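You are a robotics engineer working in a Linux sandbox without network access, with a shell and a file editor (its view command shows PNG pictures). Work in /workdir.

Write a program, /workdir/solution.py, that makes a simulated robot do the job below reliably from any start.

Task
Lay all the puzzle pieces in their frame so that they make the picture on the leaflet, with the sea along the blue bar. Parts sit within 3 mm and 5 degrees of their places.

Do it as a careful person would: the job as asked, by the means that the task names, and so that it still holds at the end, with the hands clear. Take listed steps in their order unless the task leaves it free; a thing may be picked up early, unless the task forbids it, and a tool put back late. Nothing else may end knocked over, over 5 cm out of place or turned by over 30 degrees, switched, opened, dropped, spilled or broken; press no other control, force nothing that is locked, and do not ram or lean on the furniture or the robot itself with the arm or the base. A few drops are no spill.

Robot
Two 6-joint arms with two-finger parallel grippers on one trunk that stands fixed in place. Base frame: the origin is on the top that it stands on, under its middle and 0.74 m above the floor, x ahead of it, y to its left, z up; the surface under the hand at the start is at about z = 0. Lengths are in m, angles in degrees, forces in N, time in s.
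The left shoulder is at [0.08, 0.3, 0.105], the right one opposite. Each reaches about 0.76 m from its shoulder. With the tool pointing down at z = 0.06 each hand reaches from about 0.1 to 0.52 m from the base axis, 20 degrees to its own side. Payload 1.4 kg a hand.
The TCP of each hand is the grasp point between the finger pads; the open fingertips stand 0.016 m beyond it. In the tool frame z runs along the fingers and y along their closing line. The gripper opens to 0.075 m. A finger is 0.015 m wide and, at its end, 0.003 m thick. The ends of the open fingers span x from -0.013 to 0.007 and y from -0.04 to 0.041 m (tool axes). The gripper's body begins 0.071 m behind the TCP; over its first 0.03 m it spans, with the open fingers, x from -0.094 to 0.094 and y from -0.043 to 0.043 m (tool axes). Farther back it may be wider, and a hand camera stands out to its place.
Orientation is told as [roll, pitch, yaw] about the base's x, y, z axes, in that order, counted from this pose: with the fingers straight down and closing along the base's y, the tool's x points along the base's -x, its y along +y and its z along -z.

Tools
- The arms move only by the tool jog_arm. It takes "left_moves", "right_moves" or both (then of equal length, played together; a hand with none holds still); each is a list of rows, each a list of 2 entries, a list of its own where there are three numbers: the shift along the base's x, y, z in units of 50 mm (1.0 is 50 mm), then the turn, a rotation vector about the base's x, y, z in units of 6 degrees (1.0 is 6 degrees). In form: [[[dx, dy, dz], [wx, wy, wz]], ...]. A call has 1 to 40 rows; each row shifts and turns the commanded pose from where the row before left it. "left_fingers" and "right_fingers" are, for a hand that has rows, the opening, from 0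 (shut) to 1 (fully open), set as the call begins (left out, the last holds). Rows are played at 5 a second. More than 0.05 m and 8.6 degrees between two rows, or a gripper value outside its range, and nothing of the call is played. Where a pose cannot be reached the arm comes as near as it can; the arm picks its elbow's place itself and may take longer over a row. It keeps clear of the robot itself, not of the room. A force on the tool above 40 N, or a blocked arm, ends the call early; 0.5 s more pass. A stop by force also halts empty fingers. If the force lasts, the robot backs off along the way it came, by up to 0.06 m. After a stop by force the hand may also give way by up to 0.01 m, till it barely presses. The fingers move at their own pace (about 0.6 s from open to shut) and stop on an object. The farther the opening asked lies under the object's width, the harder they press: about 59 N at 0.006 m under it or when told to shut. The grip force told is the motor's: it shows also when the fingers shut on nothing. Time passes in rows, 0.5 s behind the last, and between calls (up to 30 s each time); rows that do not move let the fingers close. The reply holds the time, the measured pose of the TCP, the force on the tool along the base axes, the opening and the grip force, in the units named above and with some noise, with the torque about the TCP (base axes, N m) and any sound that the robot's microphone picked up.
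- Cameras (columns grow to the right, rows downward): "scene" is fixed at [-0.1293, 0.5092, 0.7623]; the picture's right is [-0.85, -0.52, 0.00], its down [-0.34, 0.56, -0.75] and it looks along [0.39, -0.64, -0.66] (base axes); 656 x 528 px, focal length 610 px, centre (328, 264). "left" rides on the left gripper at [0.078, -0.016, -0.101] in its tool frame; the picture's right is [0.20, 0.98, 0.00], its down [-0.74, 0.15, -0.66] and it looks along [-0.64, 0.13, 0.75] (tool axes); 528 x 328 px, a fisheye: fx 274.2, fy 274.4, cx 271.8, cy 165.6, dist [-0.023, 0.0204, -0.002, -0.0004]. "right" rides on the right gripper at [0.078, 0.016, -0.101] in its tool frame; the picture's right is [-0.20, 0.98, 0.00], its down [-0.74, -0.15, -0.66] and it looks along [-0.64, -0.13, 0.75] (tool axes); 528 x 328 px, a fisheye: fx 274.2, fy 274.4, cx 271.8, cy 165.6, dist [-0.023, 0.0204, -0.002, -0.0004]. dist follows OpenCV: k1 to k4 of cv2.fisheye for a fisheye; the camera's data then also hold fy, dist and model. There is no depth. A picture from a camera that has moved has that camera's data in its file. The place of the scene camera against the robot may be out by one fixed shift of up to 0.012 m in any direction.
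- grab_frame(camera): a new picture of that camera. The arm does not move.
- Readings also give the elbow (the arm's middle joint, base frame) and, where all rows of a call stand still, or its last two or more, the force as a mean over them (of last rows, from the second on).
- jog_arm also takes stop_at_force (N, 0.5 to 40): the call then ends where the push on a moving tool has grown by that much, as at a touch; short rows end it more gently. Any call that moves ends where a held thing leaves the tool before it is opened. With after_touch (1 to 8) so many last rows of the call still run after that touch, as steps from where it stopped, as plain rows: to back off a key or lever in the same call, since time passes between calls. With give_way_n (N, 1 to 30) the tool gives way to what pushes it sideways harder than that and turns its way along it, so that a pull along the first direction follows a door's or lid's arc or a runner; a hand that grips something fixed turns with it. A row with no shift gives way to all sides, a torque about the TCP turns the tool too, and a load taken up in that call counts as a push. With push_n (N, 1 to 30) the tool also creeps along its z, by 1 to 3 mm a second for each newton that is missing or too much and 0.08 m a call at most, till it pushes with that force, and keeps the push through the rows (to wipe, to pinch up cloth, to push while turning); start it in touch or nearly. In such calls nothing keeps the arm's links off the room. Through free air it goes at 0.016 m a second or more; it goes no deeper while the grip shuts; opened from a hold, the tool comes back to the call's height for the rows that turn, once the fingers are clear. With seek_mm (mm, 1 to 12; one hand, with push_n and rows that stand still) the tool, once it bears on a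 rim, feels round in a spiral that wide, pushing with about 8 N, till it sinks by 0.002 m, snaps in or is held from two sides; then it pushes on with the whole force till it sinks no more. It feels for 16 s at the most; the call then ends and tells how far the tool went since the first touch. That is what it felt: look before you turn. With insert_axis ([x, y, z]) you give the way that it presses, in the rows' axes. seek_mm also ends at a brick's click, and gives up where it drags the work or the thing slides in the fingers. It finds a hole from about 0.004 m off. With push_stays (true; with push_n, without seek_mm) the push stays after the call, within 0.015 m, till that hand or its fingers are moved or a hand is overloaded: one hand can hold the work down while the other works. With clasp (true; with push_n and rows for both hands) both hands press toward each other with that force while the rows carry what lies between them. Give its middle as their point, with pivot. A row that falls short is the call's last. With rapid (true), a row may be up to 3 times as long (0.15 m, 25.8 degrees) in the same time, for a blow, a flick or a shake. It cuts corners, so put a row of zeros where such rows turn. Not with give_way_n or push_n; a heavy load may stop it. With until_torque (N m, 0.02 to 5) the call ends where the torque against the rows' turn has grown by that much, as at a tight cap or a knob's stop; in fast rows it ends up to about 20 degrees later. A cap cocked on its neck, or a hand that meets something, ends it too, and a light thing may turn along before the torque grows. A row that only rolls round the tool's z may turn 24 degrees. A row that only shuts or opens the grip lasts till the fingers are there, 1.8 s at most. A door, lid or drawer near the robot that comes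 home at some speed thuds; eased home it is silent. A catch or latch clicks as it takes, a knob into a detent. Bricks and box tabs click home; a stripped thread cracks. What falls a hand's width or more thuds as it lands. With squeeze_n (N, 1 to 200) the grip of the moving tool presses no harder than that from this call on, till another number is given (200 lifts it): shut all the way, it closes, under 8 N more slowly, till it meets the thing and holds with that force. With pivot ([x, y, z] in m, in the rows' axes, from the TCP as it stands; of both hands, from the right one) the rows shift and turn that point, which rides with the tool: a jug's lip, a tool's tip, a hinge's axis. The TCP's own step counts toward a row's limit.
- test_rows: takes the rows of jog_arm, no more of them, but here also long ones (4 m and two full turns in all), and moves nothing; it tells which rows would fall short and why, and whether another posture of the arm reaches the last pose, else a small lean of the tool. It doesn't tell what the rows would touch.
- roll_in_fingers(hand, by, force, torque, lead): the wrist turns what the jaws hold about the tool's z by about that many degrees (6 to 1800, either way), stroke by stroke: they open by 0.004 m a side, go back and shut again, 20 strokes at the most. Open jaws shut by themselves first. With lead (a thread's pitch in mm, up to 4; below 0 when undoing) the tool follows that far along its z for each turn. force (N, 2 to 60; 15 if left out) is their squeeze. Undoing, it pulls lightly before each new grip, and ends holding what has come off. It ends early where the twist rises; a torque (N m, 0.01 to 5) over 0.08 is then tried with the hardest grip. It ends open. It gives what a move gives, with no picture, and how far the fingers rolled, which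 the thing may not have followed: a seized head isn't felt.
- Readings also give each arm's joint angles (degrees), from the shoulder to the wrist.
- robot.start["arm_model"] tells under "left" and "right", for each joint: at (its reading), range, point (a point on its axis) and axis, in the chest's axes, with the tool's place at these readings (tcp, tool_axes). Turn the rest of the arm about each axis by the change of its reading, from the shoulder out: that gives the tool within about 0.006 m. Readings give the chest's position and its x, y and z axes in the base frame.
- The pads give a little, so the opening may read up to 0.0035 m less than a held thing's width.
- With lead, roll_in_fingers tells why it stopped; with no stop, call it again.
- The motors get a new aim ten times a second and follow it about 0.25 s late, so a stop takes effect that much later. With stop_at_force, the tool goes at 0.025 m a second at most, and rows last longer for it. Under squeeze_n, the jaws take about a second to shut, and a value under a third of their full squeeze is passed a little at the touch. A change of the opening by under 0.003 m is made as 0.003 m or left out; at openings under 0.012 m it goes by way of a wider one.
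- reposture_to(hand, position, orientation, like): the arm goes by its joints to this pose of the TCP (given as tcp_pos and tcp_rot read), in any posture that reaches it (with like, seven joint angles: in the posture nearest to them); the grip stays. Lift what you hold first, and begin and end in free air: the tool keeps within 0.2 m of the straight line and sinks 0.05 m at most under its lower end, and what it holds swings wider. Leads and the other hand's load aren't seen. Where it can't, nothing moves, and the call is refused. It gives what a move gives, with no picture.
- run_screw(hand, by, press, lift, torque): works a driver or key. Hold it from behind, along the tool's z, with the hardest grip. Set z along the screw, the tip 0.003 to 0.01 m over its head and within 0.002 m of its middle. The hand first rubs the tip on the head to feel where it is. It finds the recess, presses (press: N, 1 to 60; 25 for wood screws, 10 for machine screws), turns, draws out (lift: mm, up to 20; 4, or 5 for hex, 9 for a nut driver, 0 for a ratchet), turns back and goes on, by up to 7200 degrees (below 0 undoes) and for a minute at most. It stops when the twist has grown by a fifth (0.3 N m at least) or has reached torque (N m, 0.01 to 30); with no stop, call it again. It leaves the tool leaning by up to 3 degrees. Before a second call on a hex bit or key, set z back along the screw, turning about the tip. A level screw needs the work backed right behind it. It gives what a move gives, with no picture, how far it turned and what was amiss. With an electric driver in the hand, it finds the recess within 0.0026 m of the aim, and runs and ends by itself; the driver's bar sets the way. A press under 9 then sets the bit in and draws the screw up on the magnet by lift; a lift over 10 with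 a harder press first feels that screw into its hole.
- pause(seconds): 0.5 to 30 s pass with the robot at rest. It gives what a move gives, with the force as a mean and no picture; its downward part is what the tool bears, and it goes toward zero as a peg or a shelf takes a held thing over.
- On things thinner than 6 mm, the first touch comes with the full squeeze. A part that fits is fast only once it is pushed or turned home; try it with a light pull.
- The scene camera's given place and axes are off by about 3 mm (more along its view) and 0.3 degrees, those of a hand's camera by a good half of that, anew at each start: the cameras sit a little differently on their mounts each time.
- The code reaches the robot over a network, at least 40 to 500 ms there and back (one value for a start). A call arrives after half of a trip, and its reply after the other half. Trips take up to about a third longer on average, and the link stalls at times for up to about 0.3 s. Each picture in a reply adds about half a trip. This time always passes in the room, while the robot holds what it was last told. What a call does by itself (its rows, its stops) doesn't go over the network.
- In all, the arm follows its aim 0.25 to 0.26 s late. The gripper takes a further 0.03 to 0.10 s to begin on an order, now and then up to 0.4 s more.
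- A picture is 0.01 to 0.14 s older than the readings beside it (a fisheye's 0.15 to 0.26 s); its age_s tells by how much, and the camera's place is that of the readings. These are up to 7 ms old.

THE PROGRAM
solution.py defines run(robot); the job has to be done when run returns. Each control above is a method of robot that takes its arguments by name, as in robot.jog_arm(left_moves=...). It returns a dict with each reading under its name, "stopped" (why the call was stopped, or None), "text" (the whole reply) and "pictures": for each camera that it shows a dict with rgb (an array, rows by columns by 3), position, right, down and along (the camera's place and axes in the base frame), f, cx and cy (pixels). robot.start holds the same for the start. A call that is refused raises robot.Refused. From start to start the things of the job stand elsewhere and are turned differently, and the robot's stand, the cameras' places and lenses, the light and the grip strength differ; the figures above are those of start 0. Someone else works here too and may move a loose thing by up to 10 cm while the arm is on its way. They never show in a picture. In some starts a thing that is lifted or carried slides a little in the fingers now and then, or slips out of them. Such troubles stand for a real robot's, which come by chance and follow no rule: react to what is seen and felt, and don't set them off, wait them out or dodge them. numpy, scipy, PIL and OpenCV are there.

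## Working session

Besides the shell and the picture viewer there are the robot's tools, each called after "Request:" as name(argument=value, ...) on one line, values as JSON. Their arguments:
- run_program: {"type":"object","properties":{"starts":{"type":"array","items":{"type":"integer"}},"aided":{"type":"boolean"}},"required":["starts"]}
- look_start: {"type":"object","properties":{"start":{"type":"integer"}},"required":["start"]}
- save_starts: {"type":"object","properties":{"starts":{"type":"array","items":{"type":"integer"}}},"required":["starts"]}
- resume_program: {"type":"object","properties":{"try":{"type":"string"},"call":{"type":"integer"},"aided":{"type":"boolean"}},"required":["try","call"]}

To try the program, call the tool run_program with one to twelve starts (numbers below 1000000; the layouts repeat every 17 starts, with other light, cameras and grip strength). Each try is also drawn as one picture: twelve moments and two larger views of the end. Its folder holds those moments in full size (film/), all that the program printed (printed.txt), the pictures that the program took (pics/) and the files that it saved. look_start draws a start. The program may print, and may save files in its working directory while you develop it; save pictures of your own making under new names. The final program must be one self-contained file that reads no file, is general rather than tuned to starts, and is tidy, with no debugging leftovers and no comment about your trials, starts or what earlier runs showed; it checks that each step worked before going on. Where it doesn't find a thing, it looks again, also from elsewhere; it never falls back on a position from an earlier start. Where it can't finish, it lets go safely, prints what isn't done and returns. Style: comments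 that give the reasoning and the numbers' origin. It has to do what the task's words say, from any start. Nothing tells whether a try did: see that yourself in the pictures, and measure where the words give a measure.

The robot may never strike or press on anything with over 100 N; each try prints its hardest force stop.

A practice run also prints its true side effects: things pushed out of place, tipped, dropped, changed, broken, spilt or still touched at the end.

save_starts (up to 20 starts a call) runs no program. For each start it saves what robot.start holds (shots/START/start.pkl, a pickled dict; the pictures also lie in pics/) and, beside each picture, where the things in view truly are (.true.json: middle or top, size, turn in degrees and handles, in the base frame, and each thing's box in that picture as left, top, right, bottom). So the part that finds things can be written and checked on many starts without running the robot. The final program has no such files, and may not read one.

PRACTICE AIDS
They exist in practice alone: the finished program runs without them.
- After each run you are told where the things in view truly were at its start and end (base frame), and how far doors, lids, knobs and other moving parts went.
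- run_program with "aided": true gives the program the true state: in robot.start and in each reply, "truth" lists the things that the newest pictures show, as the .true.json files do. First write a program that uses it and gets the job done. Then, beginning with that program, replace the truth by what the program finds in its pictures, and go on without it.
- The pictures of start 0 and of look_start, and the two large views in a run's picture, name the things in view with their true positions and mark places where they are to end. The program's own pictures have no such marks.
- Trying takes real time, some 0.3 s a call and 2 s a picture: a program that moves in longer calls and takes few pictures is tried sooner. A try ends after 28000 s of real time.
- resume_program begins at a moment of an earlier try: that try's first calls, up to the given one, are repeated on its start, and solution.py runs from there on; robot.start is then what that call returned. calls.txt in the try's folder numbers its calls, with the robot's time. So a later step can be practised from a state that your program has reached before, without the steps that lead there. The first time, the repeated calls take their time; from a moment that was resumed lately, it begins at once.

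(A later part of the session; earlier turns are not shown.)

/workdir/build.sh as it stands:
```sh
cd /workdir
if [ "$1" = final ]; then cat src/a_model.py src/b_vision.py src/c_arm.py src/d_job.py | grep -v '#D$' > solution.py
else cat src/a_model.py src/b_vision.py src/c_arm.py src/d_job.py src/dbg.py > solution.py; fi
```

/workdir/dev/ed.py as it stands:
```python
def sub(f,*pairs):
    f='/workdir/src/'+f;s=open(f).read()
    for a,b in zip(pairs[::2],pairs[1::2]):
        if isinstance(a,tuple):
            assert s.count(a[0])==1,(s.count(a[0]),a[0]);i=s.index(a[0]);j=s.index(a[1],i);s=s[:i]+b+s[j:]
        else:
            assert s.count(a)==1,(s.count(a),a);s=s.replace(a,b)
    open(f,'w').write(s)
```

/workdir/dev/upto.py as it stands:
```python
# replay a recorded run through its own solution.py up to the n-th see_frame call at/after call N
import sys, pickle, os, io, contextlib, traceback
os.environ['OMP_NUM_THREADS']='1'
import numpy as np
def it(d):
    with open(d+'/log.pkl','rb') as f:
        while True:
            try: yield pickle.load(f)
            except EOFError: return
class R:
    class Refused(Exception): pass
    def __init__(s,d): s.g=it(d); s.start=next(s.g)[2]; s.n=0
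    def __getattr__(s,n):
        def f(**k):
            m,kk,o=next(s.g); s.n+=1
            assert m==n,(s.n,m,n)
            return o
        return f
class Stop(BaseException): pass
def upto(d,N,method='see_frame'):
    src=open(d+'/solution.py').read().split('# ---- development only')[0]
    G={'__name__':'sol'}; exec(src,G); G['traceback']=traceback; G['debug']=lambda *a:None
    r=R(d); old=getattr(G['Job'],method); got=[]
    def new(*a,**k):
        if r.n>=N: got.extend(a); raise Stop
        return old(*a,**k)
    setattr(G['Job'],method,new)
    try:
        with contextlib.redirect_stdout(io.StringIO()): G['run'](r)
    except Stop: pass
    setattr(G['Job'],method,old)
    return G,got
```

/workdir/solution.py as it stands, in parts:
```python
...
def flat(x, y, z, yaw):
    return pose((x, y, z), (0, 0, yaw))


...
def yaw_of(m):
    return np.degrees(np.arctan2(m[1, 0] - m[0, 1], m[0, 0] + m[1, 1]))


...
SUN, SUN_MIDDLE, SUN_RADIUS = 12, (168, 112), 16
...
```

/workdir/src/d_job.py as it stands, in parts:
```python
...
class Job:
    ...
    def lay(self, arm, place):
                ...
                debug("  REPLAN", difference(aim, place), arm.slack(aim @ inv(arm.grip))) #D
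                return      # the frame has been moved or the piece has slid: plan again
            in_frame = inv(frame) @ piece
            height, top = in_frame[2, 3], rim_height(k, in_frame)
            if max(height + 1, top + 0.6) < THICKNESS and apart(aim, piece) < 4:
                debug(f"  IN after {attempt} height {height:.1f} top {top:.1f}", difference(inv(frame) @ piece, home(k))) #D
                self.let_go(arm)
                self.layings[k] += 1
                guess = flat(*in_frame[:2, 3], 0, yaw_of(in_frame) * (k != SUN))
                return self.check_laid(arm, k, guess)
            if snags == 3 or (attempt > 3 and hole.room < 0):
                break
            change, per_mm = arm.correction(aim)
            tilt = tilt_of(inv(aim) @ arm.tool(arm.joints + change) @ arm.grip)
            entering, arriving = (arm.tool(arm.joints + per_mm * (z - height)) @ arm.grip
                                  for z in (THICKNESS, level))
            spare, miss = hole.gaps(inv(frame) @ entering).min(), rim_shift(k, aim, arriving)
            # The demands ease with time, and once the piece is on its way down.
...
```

View /workdir/runs/019_start2003/film.png

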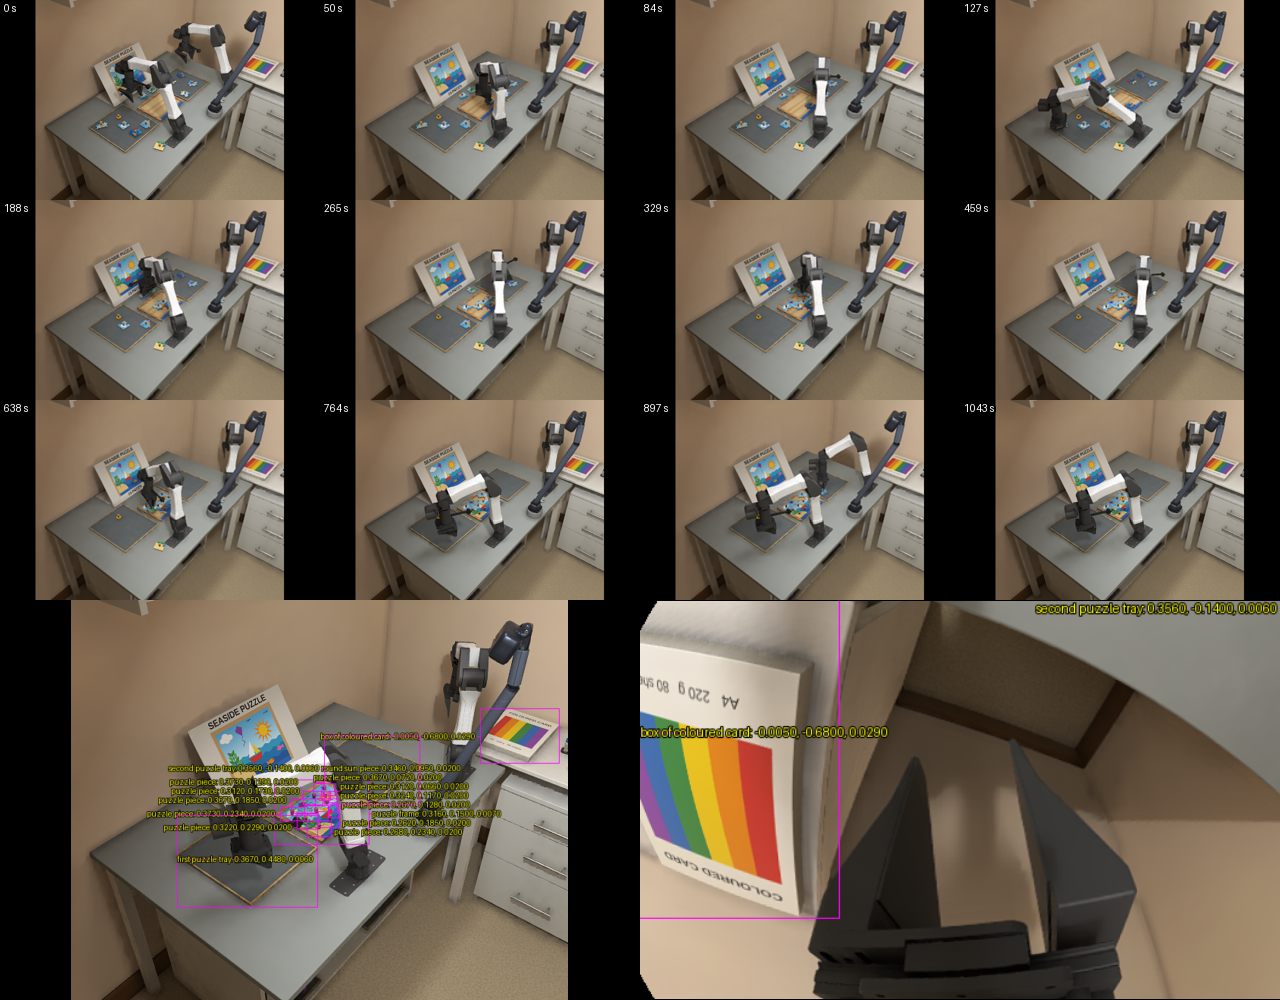

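```bash
cd /workdir && grep -B2 -A3 STOP runs/019_start2000/debug.txt | cut -c1-330; python3 -c "
from PIL import Image
import glob
fs=['runs/019_start2003/pics/564_left.png','runs/019_start2003/pics/568_left.png']
import pickle,sys
sys.path.insert(0,'dev')
from upto import it
L=list(it('runs/019_start2008'))
m=Image.new('RGB',(1056,328+352))
for i,f in enumerate(fs): m.paste(Image.open(f).convert('RGB'),(i*528,0))
for i,n in enumerate((348,350,353)):
    m.paste(Image.fromarray(L[n][2]['pictures']['left']['rgb']).crop((212,70,332,190)).resize((352,352),Image.BICUBIC),(i*352,328))
m.save('/tmp/m.png')
"
```

```text
[24 29]   test [array([-26.56, -26.8 ,  60.62, -25.72,  11.45, -54.34]), array([-72.69,  24.66,   9.  , -32.15,  13.92, -83.74])] 36 left hand would fall short: row 13, 14, 15, 16, 17, 18, 19, 20, 21 (row 13: the arm would meet the robot's body; short by 0.003 m and 1.0 degrees; another posture of the 
[25 29]   test [array([ 70.93, -16.18,  60.67, -26.21, -18.81,  44.3 ]), array([-40.48,  25.71,  12.74, -35.46, -25.84,  83.17])] 32 left hand would fall short: row 10, 11, 12, 13, 14, 15, 16, 17, 18 (row 10: the arm would meet the robot's body; short by 0.009 m and 8.0 degrees; another posture of the 
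[28 40] STOP None ["left hand out of reach, approached as far as the arm can: row 17 (row 17: the arm would meet the robot's body; short by 0.004 m and 2.0 degrees)"] [165.6 330.2  72.2] [2.4, 1.2, 0.3]
[29 42]   go l [162.89 332.04  75.  ] err [ 3.21 -2.64 -2.4   0.02  0.31 -1.06] dq [-1.96  0.74  0.09 -0.71  0.01  0.93] 
[30 42]   look 12:1.00 0:0.97 off [ 0.    0.43  0.42  0.42 -0.39 -0.04]
[31 42]   test [array([ 46.22, -18.49,  57.34, -28.76,  -7.84,  35.49]), array([-47.23,  33.31,  -5.24, -22.37, -11.78,  59.91])] 28 left hand would fall short: row 7, 8, 9, 10, 11, 12, 13 (row 7: the arm would meet the robot's body; short by 0.003 m and 4.0 degrees; another posture of the arm reaches 
```

View /tmp/m.png

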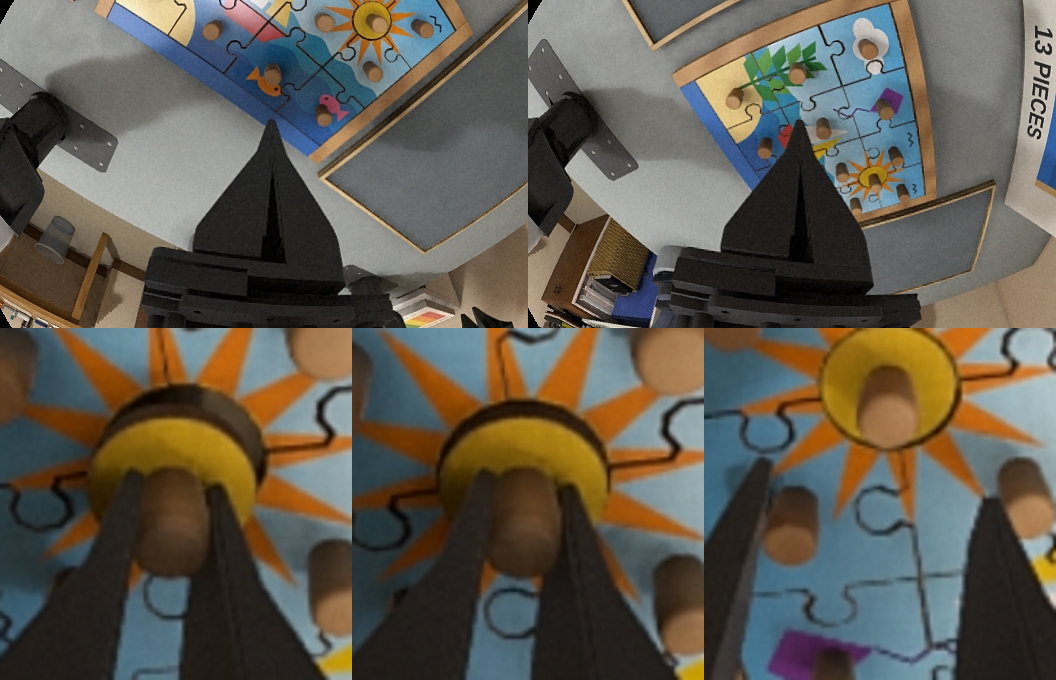

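```bash
cd /workdir && cat > /tmp/e5.py <<'EOF'
import sys; sys.path.insert(0,'dev')
from ed import sub
sub('d_job.py',
'''                guess = flat(*in_frame[:2, 3], 0, yaw_of(in_frame) * (k != SUN))
''','''                # The small sun's distance shows poorly, so its hole is the better guess.
                guess = hole.best if k == SUN else flat(*in_frame[:2, 3], 0, yaw_of(in_frame))
''')
EOF
python3 /tmp/e5.py; bash build.sh final; diff /tmp/final_v1.py solution.py; awk 'length>100' solution.py; grep -n "debug\|traceback\|open(" solution.py; python3 -c "import solution"; md5sum solution.py; cp solution.py /tmp/final_v2.py
```

```text
14a15
> from itertools import product
994a996
>         self.hitches = 0            # how often something went wrong since it was picked up
1124,1128c1126,1140
<         if FRAME in self.table:
<             yield from (self.table[FRAME] @ flat(x, y, 0, 0) for x, y in box(-8, -8, 8, 8))
<         for place in self.finder.frames(view, arm.tool()[:2, 3], 300):
<             yield from (place @ flat(x, y, z, 0) for z in (0, 10, -10)
<                         for x, y in [(0, 0), *box(-8, -8, 8, 8)])
---
>         yield from self.finder.frames(view, arm.tool()[:2, 3], 300)
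> 
>     def frame_fits(self, arm, view, places):
>         """Rough fits of the frame: first right at each guess, then widely all round each.
> 
>         Until both have seen the frame, the two arms may differ by 30 mm about its place.
>         A fit finds the right edge of a bar only from within the bar's width, 14 mm.
>         """
>         guesses, steps = [], (0, 14, -14, 28, -28)
>         for guess in self.frame_guesses(arm, view):
>             yield view.fit(guess, places, (6, 6, 6, 2, 2, 3), (10, 6, 3))
>             if all(apart(guess, other) > 7 for other in guesses):
>                 guesses.append(guess)
>         for (x, y), guess in product(sorted(product(steps, steps), key=norm), guesses):
>             yield view.fit(guess @ flat(x, y, 0, 0), places, (15, 15, 8, 2, 2, 5), (24, 14, 8, 4))
1135,1137c1147,1148
<         for guess in self.frame_guesses(arm, view):
<             fit = view.fit(guess, places, (6, 6, 6, 2, 2, 3), (10, 6, 3))
<             fit = view.fit(fit.pose, places, (3, 3, 3, 1, 1, 1), (3, 2), loose=True)
---
>         for rough in self.frame_fits(arm, view, places):
>             fit = view.fit(rough.pose, places, (3, 3, 3, 1, 1, 1), (3, 2), loose=True)
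1142c1153,1156
<         if best is None or best.score < 0.7 or np.trace(best.covariance[:3, :3]) > 1.5 ** 2:
---
>         # From beyond a corner two inner walls do not show, and only two thirds can match.
>         expected = best and FRAME in self.table and apart(best.pose, self.table[FRAME]) < 6
>         enough = 0.55 if expected else 0.7
>         if best is None or best.score < enough or np.trace(best.covariance[:3, :3]) > 1.5 ** 2:
1214a1229,1231
>         # An arm may reach only the frame's near end. Each new try begins at another spot.
>         nearer = np.roll((0, 60, 120), -self.failures[FRAME])
>         spots = place[:2, 3] + np.outer(nearer, unit(arm.foot[:2] - place[:2, 3]))
1216c1233
<             if not self.overlook(arm, *place[:2, 3], wide=True):
---
>             if not any(self.overlook(arm, *spot, wide=True) for spot in spots):
1348c1365
<         self.origin = self.table[k]
---
>         self.origin, self.hitches = self.table[k], 0
1416c1433,1434
<                 guess = flat(*in_frame[:2, 3], 0, yaw_of(in_frame) * (k != SUN))
---
>                 # The small sun's distance shows poorly, so its hole is the better guess.
>                 guess = hole.best if k == SUN else flat(*in_frame[:2, 3], 0, yaw_of(in_frame))
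1560c1578,1583
<         """Open and raise each hand that is at work but has no knob in it."""
---
>         """Open and raise each hand that is at work but has no knob in it.
> 
>         A piece that keeps giving trouble is put back, which frees both the view
>         and the choice of arm and grip.
>         """
>         self.hitches += 1
1562,1564c1585,1590
<             if not arm.parked and not (arm.held is not None and self.knob_in(arm)):
<                 with suppress(*self.troubles):
<                     self.let_go(arm)
---
>             with suppress(*self.troubles):
>                 if arm.held is None or not self.knob_in(arm):
>                     if not arm.parked:
>                         self.let_go(arm)
>                 elif self.hitches > 3:
>                     self.put_back(arm)
7d7a0b9e68a88704453fb6a460782a39  solution.py
```

Request:
run_program(starts=[2012,2013,2014,2015,2016,2017,2018,2019,2020,2021,2022,2023])

```text
start 2012: the program ran to its end; ended at 919 s after 428 calls; force stops 0; side effects: none; picture: runs/020_start2012/film.png
truly, at the start (base frame, m): puzzle frame middle [0.266, 0.2, 0.007], turned -90.0 degrees; puzzle piece middle [0.217, 0.59, 0.018], turned 0.0 degrees; puzzle piece middle [0.421, -0.064, 0.018], turned -116.0 degrees; puzzle piece middle [0.223, 0.485, 0.018], turned 175.0 degrees; puzzle piece middle [0.3, -0.089, 0.018], turned -6.0 degrees; puzzle piece middle [0.337, 0.012, 0.018], turned 90.0 degrees; puzzle piece middle [0.214, -0.004, 0.018], turned 3.0 degrees; puzzle piece middle [0.42, 0.558, 0.018], turned -134.0 degrees; puzzle piece middle [0.419, 0.256, 0.012], turned 27.0 degrees; puzzle piece middle [0.33, 0.447, 0.018], turned 141.0 degrees; puzzle piece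 middle [0.202, -0.188, 0.018], turned 2.0 degrees; puzzle piece middle [0.093, -0.084, 0.012], turned -92.0 degrees; puzzle piece middle [0.212, 0.394, 0.018], turned 0.0 degrees; round sun piece middle [0.33, 0.557, 0.018], turned 156.0 degrees; first puzzle tray middle [0.315, 0.492, 0.006], turned -90.0 degrees; second puzzle tray middle [0.306, -0.09, 0.006], turned -90.0 degrees
truly, at the end (base frame, m): puzzle frame middle [0.266, 0.2, 0.007], turned -90.0 degrees; puzzle piece middle [0.218, 0.284, 0.02], turned -90.0 degrees; puzzle piece middle [0.211, 0.236, 0.02], turned -90.0 degrees; puzzle piece middle [0.217, 0.179, 0.02], turned -90.0 degrees; puzzle piece middle [0.211, 0.124, 0.02], turned -90.0 degrees; puzzle piece middle [0.272, 0.278, 0.02], turned -90.0 degrees; puzzle piece middle [0.261, 0.223, 0.02], turned -90.0 degrees; puzzle piece middle [0.274, 0.167, 0.02], turned -90.0 degrees; puzzle piece middle [0.261, 0.118, 0.02], turned -91.0 degrees; puzzle piece middle [0.322, 0.284, 0.02], turned -90.0 degrees; puzzle piece middle [0.316, 0.235, 0.02], turned -90.0 degrees; puzzle piece middle [0.323, 0.179, 0.02], turned -90.0 degrees; puzzle piece middle [0.317, 0.123, 0.02], turned -90.0 degrees; round sun piece middle [0.295, 0.144, 0.02], turned -106.0 degrees; first puzzle tray middle [0.315, 0.492, 0.006], turned -90.0 degrees; box of coloured card middle [-0.055, -0.63, 0.029], turned -180.0 degrees
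piece 1 laid, 1.1 mm from its place
piece 2 laid, 1.2 mm from its place
piece 3 laid, 2.1 mm from its place
piece 4 laid, 1.3 mm from its place
piece 5 laid, 0.4 mm from its place
piece 6 laid, 0.4 mm from its place
piece 7 laid, 1.4 mm from its place
piece 8 laid, 1.0 mm from its place
piece 9 laid, 0.8 mm from its place
piece 10 laid, 0.9 mm from its place
piece 11 laid, 1.2 mm from its place
piece 0 laid, 0.8 mm from its place
piece 12 laid, 1.0 mm from its place
the puzzle is laid

start 2013: the program ran to its end; ended at 731 s after 406 calls; force stops 0; side effects: none; picture: runs/020_start2013/film.png
truly, at the start (base frame, m): puzzle frame middle [0.316, 0.25, 0.007], turned -90.0 degrees; puzzle piece middle [0.109, 0.543, 0.012], turned 57.0 degrees; puzzle piece middle [0.47, -0.006, 0.018], turned 174.0 degrees; puzzle piece middle [0.262, 0.615, 0.018], turned -175.0 degrees; puzzle piece middle [0.357, -0.049, 0.018], turned -6.0 degrees; puzzle piece middle [0.369, 0.048, 0.018], turned -3.0 degrees; puzzle piece middle [0.271, 0.037, 0.018], turned 3.0 degrees; puzzle piece middle [0.461, 0.534, 0.018], turned -91.0 degrees; puzzle piece middle [0.356, 0.442, 0.018], turned -4.0 degrees; puzzle piece middle [0.356, 0.54, 0.018], turned -6.0 degrees; puzzle piece middle [0.258, -0.147, 0.018], turned 2.0 degrees; puzzle piece middle [0.121, -0.093, 0.012], turned 106.0 degrees; puzzle piece middle [0.252, 0.442, 0.018], turned 0.0 degrees; round sun piece middle [0.427, 0.627, 0.018], turned -144.0 degrees; first puzzle tray middle [0.356, 0.54, 0.006], turned -90.0 degrees; second puzzle tray middle [0.363, -0.049, 0.006], turned -90.0 degrees
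truly, at the end (base frame, m): puzzle frame middle [0.316, 0.25, 0.007], turned -90.0 degrees; puzzle piece middle [0.268, 0.334, 0.02], turned -90.0 degrees; puzzle piece middle [0.261, 0.285, 0.02], turned -90.0 degrees; puzzle piece middle [0.267, 0.228, 0.02], turned -90.0 degrees; puzzle piece middle [0.262, 0.172, 0.02], turned -90.0 degrees; puzzle piece middle [0.323, 0.328, 0.02], turned -90.0 degrees; puzzle piece middle [0.311, 0.273, 0.02], turned -90.0 degrees; puzzle piece middle [0.323, 0.217, 0.02], turned -90.0 degrees; puzzle piece middle [0.311, 0.166, 0.02], turned -90.0 degrees; puzzle piece middle [0.373, 0.334, 0.02], turned -90.0 degrees; puzzle piece middle [0.367, 0.285, 0.02], turned -91.0 degrees; puzzle piece middle [0.372, 0.229, 0.02], turned -90.0 degrees; puzzle piece middle [0.367, 0.172, 0.02], turned -90.0 degrees; round sun piece middle [0.344, 0.194, 0.02], turned 144.0 degrees; first puzzle tray middle [0.356, 0.54, 0.006], turned -90.0 degrees; box of coloured card middle [-0.005, -0.58, 0.029], turned -180.0 degrees
piece 1 laid, 0.1 mm from its place
piece 3 laid, 0.6 mm from its place
piece 4 laid, 1.0 mm from its place
piece 5 laid, 0.8 mm from its place
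piece 6 laid, 0.8 mm from its place
piece 7 laid, 0.4 mm from its place
piece 8 laid, 0.7 mm from its place
piece 9 laid, 0.5 mm from its place
piece 11 laid, 0.2 mm from its place
piece 2 laid, 0.4 mm from its place
piece 10 laid, 1.0 mm from its place
piece 0 laid, 0.4 mm from its place
piece 12 laid, 1.0 mm from its place
the puzzle is laid

start 2014: the program ran to its end; ended at 821 s after 417 calls; force stops 0; side effects: none; picture: runs/020_start2014/film.png
truly, at the start (base frame, m): puzzle frame middle [0.316, -0.2, 0.007], turned -90.0 degrees; puzzle piece middle [0.258, 0.189, 0.018], turned -1.0 degrees; puzzle piece middle [0.437, -0.474, 0.018], turned 31.0 degrees; puzzle piece middle [0.263, 0.084, 0.018], turned 175.0 degrees; puzzle piece middle [0.474, -0.591, 0.018], turned -94.0 degrees; puzzle piece middle [0.473, -0.216, 0.012], turned -11.0 degrees; puzzle piece middle [0.267, -0.41, 0.018], turned 4.0 degrees; puzzle piece middle [0.451, 0.119, 0.018], turned -114.0 degrees; puzzle piece middle [0.441, 0.012, 0.018], turned -144.0 degrees; puzzle piece middle [0.356, 0.09, 0.018], turned -6.0 degrees; puzzle piece middle [0.257, -0.595, 0.018], turned 3.0 degrees; puzzle piece middle [0.123, -0.463, 0.012], turned 139.0 degrees; puzzle piece middle [0.252, -0.008, 0.018], turned 0.0 degrees; round sun piece middle [0.32, 0.198, 0.018], turned -26.0 degrees; first puzzle tray middle [0.356, 0.09, 0.006], turned -90.0 degrees; second puzzle tray middle [0.36, -0.495, 0.006], turned -89.0 degrees
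truly, at the end (base frame, m): puzzle frame middle [0.316, -0.2, 0.007], turned -90.0 degrees; puzzle piece middle [0.269, -0.116, 0.02], turned -90.0 degrees; puzzle piece middle [0.261, -0.165, 0.02], turned -90.0 degrees; puzzle piece middle [0.267, -0.222, 0.02], turned -90.0 degrees; puzzle piece middle [0.261, -0.278, 0.02], turned -90.0 degrees; puzzle piece middle [0.323, -0.122, 0.02], turned -90.0 degrees; puzzle piece middle [0.311, -0.178, 0.02], turned -90.0 degrees; puzzle piece middle [0.323, -0.234, 0.02], turned -90.0 degrees; puzzle piece middle [0.311, -0.284, 0.02], turned -90.0 degrees; puzzle piece middle [0.373, -0.116, 0.02], turned -90.0 degrees; puzzle piece middle [0.367, -0.166, 0.02], turned -90.0 degrees; puzzle piece middle [0.372, -0.222, 0.02], turned -90.0 degrees; puzzle piece middle [0.366, -0.278, 0.02], turned -90.0 degrees; round sun piece middle [0.344, -0.256, 0.02], turned -69.0 degrees; second puzzle tray middle [0.36, -0.495, 0.006], turned -89.0 degrees
piece 0 laid, 0.5 mm from its place
piece 1 laid, 0.7 mm from its place
piece 2 laid, 0.3 mm from its place
piece 3 laid, 0.5 mm from its place
piece 4 laid, 0.3 mm from its place
piece 7 laid, 0.5 mm from its place
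piece 8 laid, 0.9 mm from its place
piece 9 laid, 1.1 mm from its place
piece 5 laid, 1.0 mm from its place
piece 10 laid, 1.5 mm from its place
piece 11 laid, 2.0 mm from its place
piece 6 laid, 0.3 mm from its place
piece 12: the fingers do not get to its knob
piece 12 laid, 1.2 mm from its place
the puzzle is laid

start 2015: the program ran to its end; ended at 811 s after 394 calls; force stops 0; side effects: none; picture: runs/020_start2015/film.png
truly, at the start (base frame, m): puzzle frame middle [0.266, 0.2, 0.007], turned -90.0 degrees; puzzle piece middle [0.208, 0.589, 0.018], turned -1.0 degrees; puzzle piece middle [0.406, -0.094, 0.018], turned -4.0 degrees; puzzle piece middle [0.104, 0.572, 0.012], turned -75.0 degrees; puzzle piece middle [0.309, -0.094, 0.018], turned -6.0 degrees; puzzle piece middle [0.334, -0.009, 0.018], turned 166.0 degrees; puzzle piece middle [0.223, -0.008, 0.018], turned 3.0 degrees; puzzle piece middle [0.409, 0.434, 0.018], turned -172.0 degrees; puzzle piece middle [0.306, 0.392, 0.018], turned -4.0 degrees; puzzle piece middle [0.318, 0.513, 0.018], turned -104.0 degrees; puzzle piece middle [0.237, -0.192, 0.018], turned -162.0 degrees; puzzle piece middle [0.049, -0.098, 0.012], turned -14.0 degrees; puzzle piece middle [0.202, 0.392, 0.018], turned 0.0 degrees; round sun piece middle [0.408, 0.573, 0.018], turned 128.0 degrees; puzzle leaflet middle [0.586, 0.2, 0.133], turned -90.0 degrees; second puzzle tray middle [0.315, -0.095, 0.006], turned -90.0 degrees
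truly, at the end (base frame, m): puzzle frame middle [0.266, 0.2, 0.007], turned -90.0 degrees; puzzle piece middle [0.217, 0.284, 0.02], turned -90.0 degrees; puzzle piece middle [0.211, 0.235, 0.02], turned -90.0 degrees; puzzle piece middle [0.217, 0.179, 0.02], turned -90.0 degrees; puzzle piece middle [0.211, 0.123, 0.02], turned -90.0 degrees; puzzle piece middle [0.272, 0.278, 0.02], turned -90.0 degrees; puzzle piece middle [0.261, 0.222, 0.02], turned -90.0 degrees; puzzle piece middle [0.274, 0.167, 0.02], turned -90.0 degrees; puzzle piece middle [0.262, 0.117, 0.02], turned -90.0 degrees; puzzle piece middle [0.322, 0.284, 0.02], turned -90.0 degrees; puzzle piece middle [0.316, 0.235, 0.02], turned -90.0 degrees; puzzle piece middle [0.323, 0.179, 0.02], turned -89.0 degrees; puzzle piece middle [0.318, 0.122, 0.02], turned -90.0 degrees; round sun piece middle [0.296, 0.145, 0.02], turned -117.0 degrees; first puzzle tray middle [0.306, 0.49, 0.006], turned -90.0 degrees; box of coloured card middle [-0.055, -0.63, 0.029], turned -180.0 degrees
piece 0 laid, 0.7 mm from its place
piece 1 laid, 0.9 mm from its place
piece 2 laid, 0.7 mm from its place
piece 3: it does not go into its hole
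piece 3 laid, 1.8 mm from its place
piece 4 laid, 1.2 mm from its place
piece 5 laid, 0.6 mm from its place
piece 6 laid, 0.1 mm from its place
piece 7 laid, 0.9 mm from its place
piece 8 laid, 0.3 mm from its place
piece 9 laid, 1.1 mm from its place
piece 10 laid, 0.7 mm from its place
piece 11 laid, 0.4 mm from its place
piece 12 laid, 0.6 mm from its place
the puzzle is laid

start 2016: the program ran to its end; ended at 770 s after 371 calls; force stops 0; side effects: none; picture: runs/020_start2016/film.png
truly, at the start (base frame, m): puzzle frame middle [0.316, -0.2, 0.007], turned -90.0 degrees; puzzle piece middle [0.267, 0.197, 0.018], turned -2.0 degrees; puzzle piece middle [0.438, -0.606, 0.018], turned 125.0 degrees; puzzle piece middle [0.27, 0.092, 0.018], turned 173.0 degrees; puzzle piece middle [0.328, -0.562, 0.018], turned -82.0 degrees; puzzle piece middle [0.428, -0.406, 0.018], turned 8.0 degrees; puzzle piece middle [0.255, -0.424, 0.018], turned 6.0 degrees; puzzle piece middle [0.462, 0.13, 0.018], turned 162.0 degrees; puzzle piece middle [0.461, 0.005, 0.018], turned 48.0 degrees; puzzle piece middle [0.363, 0.096, 0.018], turned -7.0 degrees; puzzle piece middle [0.252, -0.609, 0.018], turned 5.0 degrees; puzzle piece middle [0.246, -0.511, 0.018], turned 4.0 degrees; puzzle piece middle [0.256, 0.001, 0.018], turned -2.0 degrees; round sun piece middle [0.365, 0.18, 0.018], turned -92.0 degrees; second puzzle tray middle [0.351, -0.506, 0.006], turned -87.0 degrees; first puzzle tray middle [0.363, 0.096, 0.006], turned -92.0 degrees
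truly, at the end (base frame, m): puzzle frame middle [0.316, -0.2, 0.007], turned -90.0 degrees; puzzle piece middle [0.268, -0.117, 0.02], turned -90.0 degrees; puzzle piece middle [0.261, -0.165, 0.02], turned -90.0 degrees; puzzle piece middle [0.267, -0.223, 0.02], turned -90.0 degrees; puzzle piece middle [0.262, -0.278, 0.02], turned -90.0 degrees; puzzle piece middle [0.323, -0.122, 0.02], turned -90.0 degrees; puzzle piece middle [0.311, -0.178, 0.02], turned -90.0 degrees; puzzle piece middle [0.323, -0.235, 0.02], turned -90.0 degrees; puzzle piece middle [0.311, -0.284, 0.02], turned -90.0 degrees; puzzle piece middle [0.373, -0.117, 0.02], turned -90.0 degrees; puzzle piece middle [0.366, -0.166, 0.02], turned -90.0 degrees; puzzle piece middle [0.373, -0.221, 0.02], turned -90.0 degrees; puzzle piece middle [0.367, -0.278, 0.02], turned -90.0 degrees; round sun piece middle [0.344, -0.256, 0.02], turned 17.0 degrees; second puzzle tray middle [0.351, -0.506, 0.006], turned -87.0 degrees
piece 1 laid, 0.2 mm from its place
piece 3 laid, 0.4 mm from its place
piece 4 laid, 0.9 mm from its place
piece 5 laid, 1.2 mm from its place
piece 8 laid, 1.4 mm from its place
piece 7 laid, 0.1 mm from its place
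piece 9 laid, 1.8 mm from its place
piece 10 laid, 1.6 mm from its place
piece 0 laid, 0.3 mm from its place
piece 2 laid, 0.5 mm from its place
piece 11 laid, 0.5 mm from its place
piece 6 laid, 1.4 mm from its place
piece 12 laid, 1.0 mm from its place
the puzzle is laid

start 2017: the program ran to its end; ended at 803 s after 394 calls; force stops 0; side effects: none; picture: runs/020_start2017/film.png
truly, at the start (base frame, m): puzzle frame middle [0.316, -0.1, 0.007], turned -90.0 degrees; puzzle piece middle [0.169, 0.327, 0.012], turned -12.0 degrees; puzzle piece middle [0.379, -0.389, 0.018], turned -37.0 degrees; puzzle piece middle [0.247, 0.214, 0.018], turned -169.0 degrees; puzzle piece middle [0.356, -0.548, 0.018], turned 129.0 degrees; puzzle piece middle [0.477, -0.05, 0.012], turned -138.0 degrees; puzzle piece middle [0.251, -0.362, 0.018], turned 6.0 degrees; puzzle piece middle [0.461, 0.184, 0.018], turned -91.0 degrees; puzzle piece middle [0.356, 0.092, 0.018], turned -4.0 degrees; puzzle piece middle [0.356, 0.19, 0.018], turned -6.0 degrees; puzzle piece middle [0.248, -0.547, 0.018], turned 5.0 degrees; puzzle piece middle [0.243, -0.449, 0.018], turned 4.0 degrees; puzzle piece middle [0.252, 0.092, 0.018], turned 0.0 degrees; round sun piece middle [0.392, 0.27, 0.018], turned -175.0 degrees; first puzzle tray middle [0.356, 0.19, 0.006], turned -90.0 degrees; second puzzle tray middle [0.347, -0.444, 0.006], turned -87.0 degrees
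truly, at the end (base frame, m): puzzle frame middle [0.317, -0.1, 0.007], turned -90.0 degrees; puzzle piece middle [0.269, -0.015, 0.02], turned -90.0 degrees; puzzle piece middle [0.262, -0.065, 0.02], turned -90.0 degrees; puzzle piece middle [0.267, -0.122, 0.02], turned -90.0 degrees; puzzle piece middle [0.262, -0.178, 0.02], turned -91.0 degrees; puzzle piece middle [0.325, -0.022, 0.02], turned -90.0 degrees; puzzle piece middle [0.312, -0.077, 0.02], turned -91.0 degrees; puzzle piece middle [0.324, -0.134, 0.02], turned -90.0 degrees; puzzle piece middle [0.311, -0.184, 0.02], turned -90.0 degrees; puzzle piece middle [0.374, -0.016, 0.02], turned -90.0 degrees; puzzle piece middle [0.368, -0.066, 0.02], turned -91.0 degrees; puzzle piece middle [0.373, -0.122, 0.02], turned -90.0 degrees; puzzle piece middle [0.367, -0.178, 0.02], turned -90.0 degrees; round sun piece middle [0.344, -0.157, 0.02], turned 137.0 degrees; second puzzle tray middle [0.347, -0.444, 0.006], turned -87.0 degrees; first puzzle tray middle [0.358, 0.19, 0.006], turned -90.0 degrees
piece 1 laid, 0.5 mm from its place
piece 3 laid, 0.2 mm from its place
piece 4 laid, 0.3 mm from its place
piece 7 laid, 1.2 mm from its place
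piece 8 laid, 0.6 mm from its place
piece 9 laid, 0.7 mm from its place
piece 5 laid, 0.7 mm from its place
piece 10 laid, 1.7 mm from its place
piece 11 laid, 1.3 mm from its place
piece 2 laid, 0.2 mm from its place
piece 0 laid, 0.7 mm from its place
piece 6 laid, 0.6 mm from its place
piece 12 laid, 1.2 mm from its place
the puzzle is laid

start 2018: the program ran to its end; ended at 1165 s after 546 calls; force stops 1, the hardest at 40 N; side effects: none; picture: runs/020_start2018/film.png
truly, at the start (base frame, m): puzzle frame middle [0.32, -0.206, 0.007], turned -90.0 degrees; puzzle piece middle [0.303, 0.182, 0.018], turned -137.0 degrees; puzzle piece middle [0.448, -0.598, 0.018], turned -82.0 degrees; puzzle piece middle [0.115, 0.123, 0.012], turned 177.0 degrees; puzzle piece middle [0.356, -0.499, 0.018], turned -6.0 degrees; puzzle piece middle [0.402, -0.415, 0.018], turned -172.0 degrees; puzzle piece middle [0.271, -0.412, 0.018], turned 2.0 degrees; puzzle piece middle [0.461, 0.084, 0.018], turned -91.0 degrees; puzzle piece middle [0.356, -0.008, 0.018], turned -4.0 degrees; puzzle piece middle [0.356, 0.09, 0.018], turned -6.0 degrees; puzzle piece middle [0.118, -0.439, 0.012], turned 160.0 degrees; puzzle piece middle [0.141, -0.564, 0.012], turned 65.0 degrees; puzzle piece middle [0.252, -0.008, 0.018], turned 0.0 degrees; round sun piece middle [0.44, 0.189, 0.018], turned 96.0 degrees; first puzzle tray middle [0.356, 0.09, 0.006], turned -90.0 degrees; second puzzle tray middle [0.361, -0.5, 0.006], turned -91.0 degrees
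truly, at the end (base frame, m): puzzle frame middle [0.32, -0.206, 0.007], turned -90.0 degrees; puzzle piece middle [0.271, -0.122, 0.02], turned -90.0 degrees; puzzle piece middle [0.264, -0.171, 0.02], turned -90.0 degrees; puzzle piece middle [0.27, -0.228, 0.02], turned -90.0 degrees; puzzle piece middle [0.264, -0.285, 0.02], turned -90.0 degrees; puzzle piece middle [0.326, -0.129, 0.02], turned -90.0 degrees; puzzle piece middle [0.314, -0.184, 0.02], turned -90.0 degrees; puzzle piece middle [0.326, -0.24, 0.02], turned -90.0 degrees; puzzle piece middle [0.314, -0.29, 0.02], turned -90.0 degrees; puzzle piece middle [0.376, -0.123, 0.02], turned -90.0 degrees; puzzle piece middle [0.369, -0.172, 0.02], turned -90.0 degrees; puzzle piece middle [0.376, -0.228, 0.02], turned -90.0 degrees; puzzle piece middle [0.37, -0.284, 0.02], turned -90.0 degrees; round sun piece middle [0.347, -0.262, 0.02], turned 18.0 degrees; second puzzle tray middle [0.361, -0.5, 0.006], turned -91.0 degrees
piece 2 laid, 0.6 mm from its place
piece 4 laid, 1.1 mm from its place
piece 7 laid, 0.8 mm from its place
piece 8 laid, 1.0 mm from its place
piece 10 laid, 1.1 mm from its place
piece 11 laid, 1.1 mm from its place
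piece 6 laid, 1.2 mm from its place
piece 0: the left arm stopped in row 1 (left hand): the force on the tool passed its limit at 40 N (the readings are from after the stop); the commanded pose is now the measured one
piece 0 laid, 0.6 mm from its place
piece 1 laid, 0.5 mm from its place
piece 3 laid, 0.7 mm from its place
piece 5 laid, 0.8 mm from its place
piece 9 laid, 1.6 mm from its place
piece 12 laid, 0.7 mm from its place
the puzzle is laid

start 2019: the program ran to its end; ended at 654 s after 372 calls; force stops 0; side effects: none; picture: runs/020_start2019/film.png
truly, at the start (base frame, m): puzzle frame middle [0.316, 0.25, 0.007], turned -90.0 degrees; puzzle piece middle [0.093, 0.568, 0.012], turned 173.0 degrees; puzzle piece middle [0.468, -0.137, 0.018], turned 86.0 degrees; puzzle piece middle [0.263, 0.534, 0.018], turned 175.0 degrees; puzzle piece middle [0.374, -0.1, 0.018], turned 15.0 degrees; puzzle piece middle [0.407, 0.057, 0.018], turned 116.0 degrees; puzzle piece middle [0.264, 0.046, 0.018], turned 3.0 degrees; puzzle piece middle [0.451, 0.525, 0.018], turned 142.0 degrees; puzzle piece middle [0.356, 0.442, 0.018], turned -4.0 degrees; puzzle piece middle [0.356, 0.54, 0.018], turned -6.0 degrees; puzzle piece middle [0.141, -0.04, 0.012], turned -27.0 degrees; puzzle piece middle [0.251, -0.04, 0.018], turned 2.0 degrees; puzzle piece middle [0.252, 0.442, 0.018], turned 0.0 degrees; round sun piece middle [0.455, 0.61, 0.018], turned -68.0 degrees; first puzzle tray middle [0.356, 0.54, 0.006], turned -90.0 degrees; second puzzle tray middle [0.356, -0.04, 0.006], turned -90.0 degrees
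truly, at the end (base frame, m): puzzle frame middle [0.316, 0.25, 0.007], turned -90.0 degrees; puzzle piece middle [0.268, 0.335, 0.02], turned -90.0 degrees; puzzle piece middle [0.261, 0.285, 0.02], turned -90.0 degrees; puzzle piece middle [0.267, 0.228, 0.02], turned -90.0 degrees; puzzle piece middle [0.261, 0.172, 0.02], turned -90.0 degrees; puzzle piece middle [0.323, 0.328, 0.02], turned -91.0 degrees; puzzle piece middle [0.311, 0.272, 0.02], turned -90.0 degrees; puzzle piece middle [0.323, 0.216, 0.02], turned -90.0 degrees; puzzle piece middle [0.311, 0.166, 0.02], turned -90.0 degrees; puzzle piece middle [0.373, 0.334, 0.02], turned -90.0 degrees; puzzle piece middle [0.367, 0.285, 0.02], turned -90.0 degrees; puzzle piece middle [0.373, 0.229, 0.02], turned -90.0 degrees; puzzle piece middle [0.367, 0.172, 0.02], turned -90.0 degrees; round sun piece middle [0.344, 0.195, 0.02], turned -141.0 degrees; first puzzle tray middle [0.356, 0.54, 0.006], turned -90.0 degrees; box of coloured card middle [-0.005, -0.58, 0.029], turned -180.0 degrees
piece 2 laid, 0.2 mm from its place
piece 3 laid, 0.1 mm from its place
piece 4 laid, 0.6 mm from its place
piece 5 laid, 0.8 mm from its place
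piece 6 laid, 1.1 mm from its place
piece 7 laid, 0.5 mm from its place
piece 8 laid, 0.7 mm from its place
piece 9 laid, 0.9 mm from its place
piece 10 laid, 0.8 mm from its place
piece 11 laid, 0.9 mm from its place
piece 1 laid, 0.4 mm from its place
piece 0 laid, 0.6 mm from its place
piece 12 laid, 1.3 mm from its place
the puzzle is laid

start 2020: the program ran to its end; ended at 795 s after 422 calls; force stops 0; side effects: none; picture: runs/020_start2020/film.png
truly, at the start (base frame, m): puzzle frame middle [0.316, 0.15, 0.007], turned -90.0 degrees; puzzle piece middle [0.098, 0.43, 0.012], turned -162.0 degrees; puzzle piece middle [0.42, -0.11, 0.018], turned -24.0 degrees; puzzle piece middle [0.274, 0.442, 0.018], turned 175.0 degrees; puzzle piece middle [0.418, -0.222, 0.018], turned 158.0 degrees; puzzle piece middle [0.48, 0.062, 0.012], turned 3.0 degrees; puzzle piece middle [0.264, -0.054, 0.018], turned 3.0 degrees; puzzle piece middle [0.467, 0.535, 0.018], turned 104.0 degrees; puzzle piece middle [0.476, 0.152, 0.012], turned -103.0 degrees; puzzle piece middle [0.367, 0.448, 0.018], turned -6.0 degrees; puzzle piece middle [0.282, -0.18, 0.018], turned -80.0 degrees; puzzle piece middle [0.04, -0.151, 0.012], turned -84.0 degrees; puzzle piece middle [0.263, 0.351, 0.018], turned 0.0 degrees; round sun piece middle [0.445, 0.415, 0.018], turned -94.0 degrees; first puzzle tray middle [0.367, 0.448, 0.006], turned -90.0 degrees; second puzzle tray middle [0.356, -0.14, 0.006], turned -90.0 degrees
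truly, at the end (base frame, m): puzzle frame middle [0.316, 0.15, 0.007], turned -90.0 degrees; puzzle piece middle [0.268, 0.234, 0.02], turned -90.0 degrees; puzzle piece middle [0.261, 0.185, 0.02], turned -90.0 degrees; puzzle piece middle [0.267, 0.128, 0.02], turned -90.0 degrees; puzzle piece middle [0.262, 0.072, 0.02], turned -90.0 degrees; puzzle piece middle [0.323, 0.228, 0.02], turned -90.0 degrees; puzzle piece middle [0.311, 0.173, 0.02], turned -90.0 degrees; puzzle piece middle [0.324, 0.116, 0.02], turned -89.0 degrees; puzzle piece middle [0.312, 0.066, 0.02], turned -90.0 degrees; puzzle piece middle [0.374, 0.234, 0.02], turned -90.0 degrees; puzzle piece middle [0.368, 0.185, 0.02], turned -90.0 degrees; puzzle piece middle [0.373, 0.129, 0.02], turned -90.0 degrees; puzzle piece middle [0.368, 0.072, 0.02], turned -90.0 degrees; round sun piece middle [0.346, 0.095, 0.02], turned -74.0 degrees; first puzzle tray middle [0.367, 0.448, 0.006], turned -90.0 degrees; box of coloured card middle [-0.005, -0.68, 0.029], turned -180.0 degrees
piece 2 laid, 0.0 mm from its place
piece 6 laid, 0.4 mm from its place
piece 7 laid, 0.3 mm from its place
piece 8 laid, 0.1 mm from its place
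piece 11 laid, 0.2 mm from its place
piece 0 laid, 0.6 mm from its place
piece 4 laid, 0.6 mm from its place
piece 5 laid, 0.8 mm from its place
piece 9 laid, 0.6 mm from its place
piece 1 laid, 0.4 mm from its place
piece 3 laid, 0.1 mm from its place
piece 10 laid, 0.4 mm from its place
piece 12 laid, 0.5 mm from its place
the puzzle is laid

start 2021: the program ran to its end; ended at 797 s after 371 calls; force stops 0; side effects: none; picture: runs/020_start2021/film.png
truly, at the start (base frame, m): puzzle frame middle [0.316, -0.2, 0.007], turned -90.0 degrees; puzzle piece middle [0.281, 0.171, 0.018], turned -105.0 degrees; puzzle piece middle [0.468, -0.459, 0.018], turned 87.0 degrees; puzzle piece middle [0.147, 0.114, 0.012], turned 73.0 degrees; puzzle piece middle [0.347, -0.539, 0.018], turned -128.0 degrees; puzzle piece middle [0.362, -0.392, 0.018], turned -3.0 degrees; puzzle piece middle [0.248, -0.406, 0.018], turned 11.0 degrees; puzzle piece middle [0.48, 0.036, 0.018], turned -56.0 degrees; puzzle piece middle [0.356, -0.008, 0.018], turned -4.0 degrees; puzzle piece middle [0.345, 0.084, 0.018], turned 18.0 degrees; puzzle piece middle [0.069, -0.522, 0.012], turned -41.0 degrees; puzzle piece middle [0.251, -0.49, 0.018], turned 2.0 degrees; puzzle piece middle [0.252, -0.008, 0.018], turned 0.0 degrees; round sun piece middle [0.441, 0.126, 0.018], turned 92.0 degrees; first puzzle tray middle [0.356, 0.09, 0.006], turned -90.0 degrees; second puzzle tray middle [0.356, -0.49, 0.006], turned -90.0 degrees
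truly, at the end (base frame, m): puzzle frame middle [0.316, -0.2, 0.007], turned -90.0 degrees; puzzle piece middle [0.268, -0.116, 0.02], turned -90.0 degrees; puzzle piece middle [0.261, -0.166, 0.02], turned -90.0 degrees; puzzle piece middle [0.267, -0.222, 0.02], turned -90.0 degrees; puzzle piece middle [0.261, -0.278, 0.02], turned -90.0 degrees; puzzle piece middle [0.323, -0.122, 0.02], turned -90.0 degrees; puzzle piece middle [0.311, -0.178, 0.02], turned -90.0 degrees; puzzle piece middle [0.323, -0.234, 0.02], turned -90.0 degrees; puzzle piece middle [0.311, -0.284, 0.02], turned -90.0 degrees; puzzle piece middle [0.373, -0.116, 0.02], turned -90.0 degrees; puzzle piece middle [0.367, -0.166, 0.02], turned -90.0 degrees; puzzle piece middle [0.372, -0.222, 0.02], turned -90.0 degrees; puzzle piece middle [0.366, -0.278, 0.02], turned -90.0 degrees; round sun piece middle [0.345, -0.256, 0.02], turned -170.0 degrees; second puzzle tray middle [0.356, -0.49, 0.006], turned -90.0 degrees
piece 0: it does not lie right
piece 0 laid, 0.7 mm from its place
piece 1 laid, 0.7 mm from its place
piece 2 laid, 0.8 mm from its place
piece 3 laid, 0.3 mm from its place
piece 4 laid, 0.5 mm from its place
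piece 5 laid, 0.9 mm from its place
piece 6 laid, 1.0 mm from its place
piece 7 laid, 0.8 mm from its place
piece 8 laid, 0.6 mm from its place
piece 9 laid, 0.9 mm from its place
piece 10 laid, 1.4 mm from its place
piece 11 laid, 1.5 mm from its place
piece 12 laid, 0.5 mm from its place
the puzzle is laid

start 2022: the program ran to its end; ended at 908 s after 442 calls; force stops 0; side effects: none; picture: runs/020_start2022/film.png
truly, at the start (base frame, m): puzzle frame middle [0.316, -0.2, 0.007], turned -90.0 degrees; puzzle piece middle [0.289, 0.195, 0.018], turned -8.0 degrees; puzzle piece middle [0.412, -0.6, 0.018], turned 17.0 degrees; puzzle piece middle [0.099, 0.073, 0.012], turned -14.0 degrees; puzzle piece middle [0.356, -0.494, 0.018], turned -8.0 degrees; puzzle piece middle [0.459, -0.414, 0.018], turned 168.0 degrees; puzzle piece middle [0.273, -0.405, 0.018], turned 1.0 degrees; puzzle piece middle [0.461, 0.084, 0.018], turned -91.0 degrees; puzzle piece middle [0.356, -0.008, 0.018], turned -4.0 degrees; puzzle piece middle [0.356, 0.09, 0.018], turned -6.0 degrees; puzzle piece middle [0.248, -0.598, 0.018], turned 41.0 degrees; puzzle piece middle [0.258, -0.491, 0.018], turned 0.0 degrees; puzzle piece middle [0.252, -0.008, 0.018], turned 0.0 degrees; round sun piece middle [0.356, 0.175, 0.018], turned -90.0 degrees; second puzzle tray middle [0.362, -0.494, 0.006], turned -92.0 degrees; first puzzle tray middle [0.356, 0.09, 0.006], turned -90.0 degrees
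truly, at the end (base frame, m): puzzle frame middle [0.316, -0.2, 0.007], turned -90.0 degrees; puzzle piece middle [0.268, -0.116, 0.02], turned -90.0 degrees; puzzle piece middle [0.261, -0.165, 0.02], turned -90.0 degrees; puzzle piece middle [0.267, -0.222, 0.02], turned -90.0 degrees; puzzle piece middle [0.261, -0.278, 0.02], turned -89.0 degrees; puzzle piece middle [0.323, -0.121, 0.02], turned -90.0 degrees; puzzle piece middle [0.31, -0.177, 0.02], turned -90.0 degrees; puzzle piece middle [0.323, -0.233, 0.02], turned -90.0 degrees; puzzle piece middle [0.311, -0.283, 0.02], turned -89.0 degrees; puzzle piece middle [0.372, -0.116, 0.02], turned -90.0 degrees; puzzle piece middle [0.367, -0.165, 0.02], turned -89.0 degrees; puzzle piece middle [0.373, -0.22, 0.02], turned -89.0 degrees; puzzle piece middle [0.367, -0.277, 0.02], turned -91.0 degrees; round sun piece middle [0.345, -0.255, 0.02], turned -3.0 degrees; second puzzle tray middle [0.362, -0.494, 0.006], turned -92.0 degrees
piece 0: it is not where it was
piece 7 laid, 0.1 mm from its place
piece 6 laid, 1.1 mm from its place
piece 1 laid, 0.4 mm from its place
piece 2 laid, 0.3 mm from its place
piece 0 laid, 0.3 mm from its place
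piece 3 laid, 0.4 mm from its place
piece 4 laid, 0.3 mm from its place
piece 5 laid, 0.7 mm from its place
piece 8 laid, 0.9 mm from its place
piece 10 laid, 0.7 mm from its place
piece 11 laid, 1.1 mm from its place
piece 9 laid, 0.9 mm from its place
piece 12 laid, 0.6 mm from its place
the puzzle is laid

start 2023: the program ran to its end; ended at 950 s after 486 calls; force stops 0; side effects: none; picture: runs/020_start2023/film.png
truly, at the start (base frame, m): puzzle frame middle [0.266, -0.25, 0.007], turned -90.0 degrees; puzzle piece middle [0.208, 0.139, 0.018], turned -1.0 degrees; puzzle piece middle [0.337, -0.542, 0.018], turned -133.0 degrees; puzzle piece middle [0.213, 0.034, 0.018], turned 175.0 degrees; puzzle piece middle [0.355, -0.644, 0.018], turned 99.0 degrees; puzzle piece middle [0.423, -0.232, 0.012], turned -96.0 degrees; puzzle piece middle [0.221, -0.53, 0.018], turned -46.0 degrees; puzzle piece middle [0.436, 0.021, 0.018], turned -45.0 degrees; puzzle piece middle [0.306, -0.058, 0.018], turned -4.0 degrees; puzzle piece middle [0.306, 0.04, 0.018], turned -6.0 degrees; puzzle piece middle [0.086, -0.651, 0.012], turned 93.0 degrees; puzzle piece middle [0.063, -0.462, 0.012], turned -176.0 degrees; puzzle piece middle [0.202, -0.058, 0.018], turned 0.0 degrees; round sun piece middle [0.314, 0.136, 0.018], turned 16.0 degrees; puzzle leaflet middle [0.586, -0.25, 0.133], turned -90.0 degrees; first puzzle tray middle [0.306, 0.04, 0.006], turned -90.0 degrees
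truly, at the end (base frame, m): puzzle frame middle [0.266, -0.25, 0.007], turned -90.0 degrees; puzzle piece middle [0.218, -0.166, 0.02], turned -90.0 degrees; puzzle piece middle [0.211, -0.216, 0.02], turned -90.0 degrees; puzzle piece middle [0.217, -0.272, 0.02], turned -90.0 degrees; puzzle piece middle [0.211, -0.328, 0.02], turned -89.0 degrees; puzzle piece middle [0.273, -0.173, 0.02], turned -90.0 degrees; puzzle piece middle [0.261, -0.228, 0.02], turned -90.0 degrees; puzzle piece middle [0.273, -0.284, 0.02], turned -90.0 degrees; puzzle piece middle [0.261, -0.333, 0.02], turned -89.0 degrees; puzzle piece middle [0.323, -0.166, 0.02], turned -90.0 degrees; puzzle piece middle [0.317, -0.216, 0.02], turned -90.0 degrees; puzzle piece middle [0.322, -0.271, 0.02], turned -90.0 degrees; puzzle piece middle [0.317, -0.328, 0.02], turned -90.0 degrees; round sun piece middle [0.294, -0.306, 0.02], turned 24.0 degrees; second puzzle tray middle [0.306, -0.54, 0.006], turned -90.0 degrees
piece 0 laid, 0.4 mm from its place
piece 2 laid, 0.6 mm from its place
piece 4: it is not where it was
piece 6 laid, 1.2 mm from its place
piece 7 laid, 1.4 mm from its place
piece 8 laid, 0.1 mm from its place
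piece 11 laid, 1.0 mm from its place
piece 4 laid, 0.9 mm from its place
piece 1 laid, 0.8 mm from its place
piece 3 laid, 0.3 mm from its place
piece 5 laid, 0.8 mm from its place
piece 9 laid, 0.9 mm from its place
piece 10 laid, 0.9 mm from its place
piece 12: the fingers do not get to its knob
piece 12 laid, 0.8 mm from its place
the puzzle is laid
```

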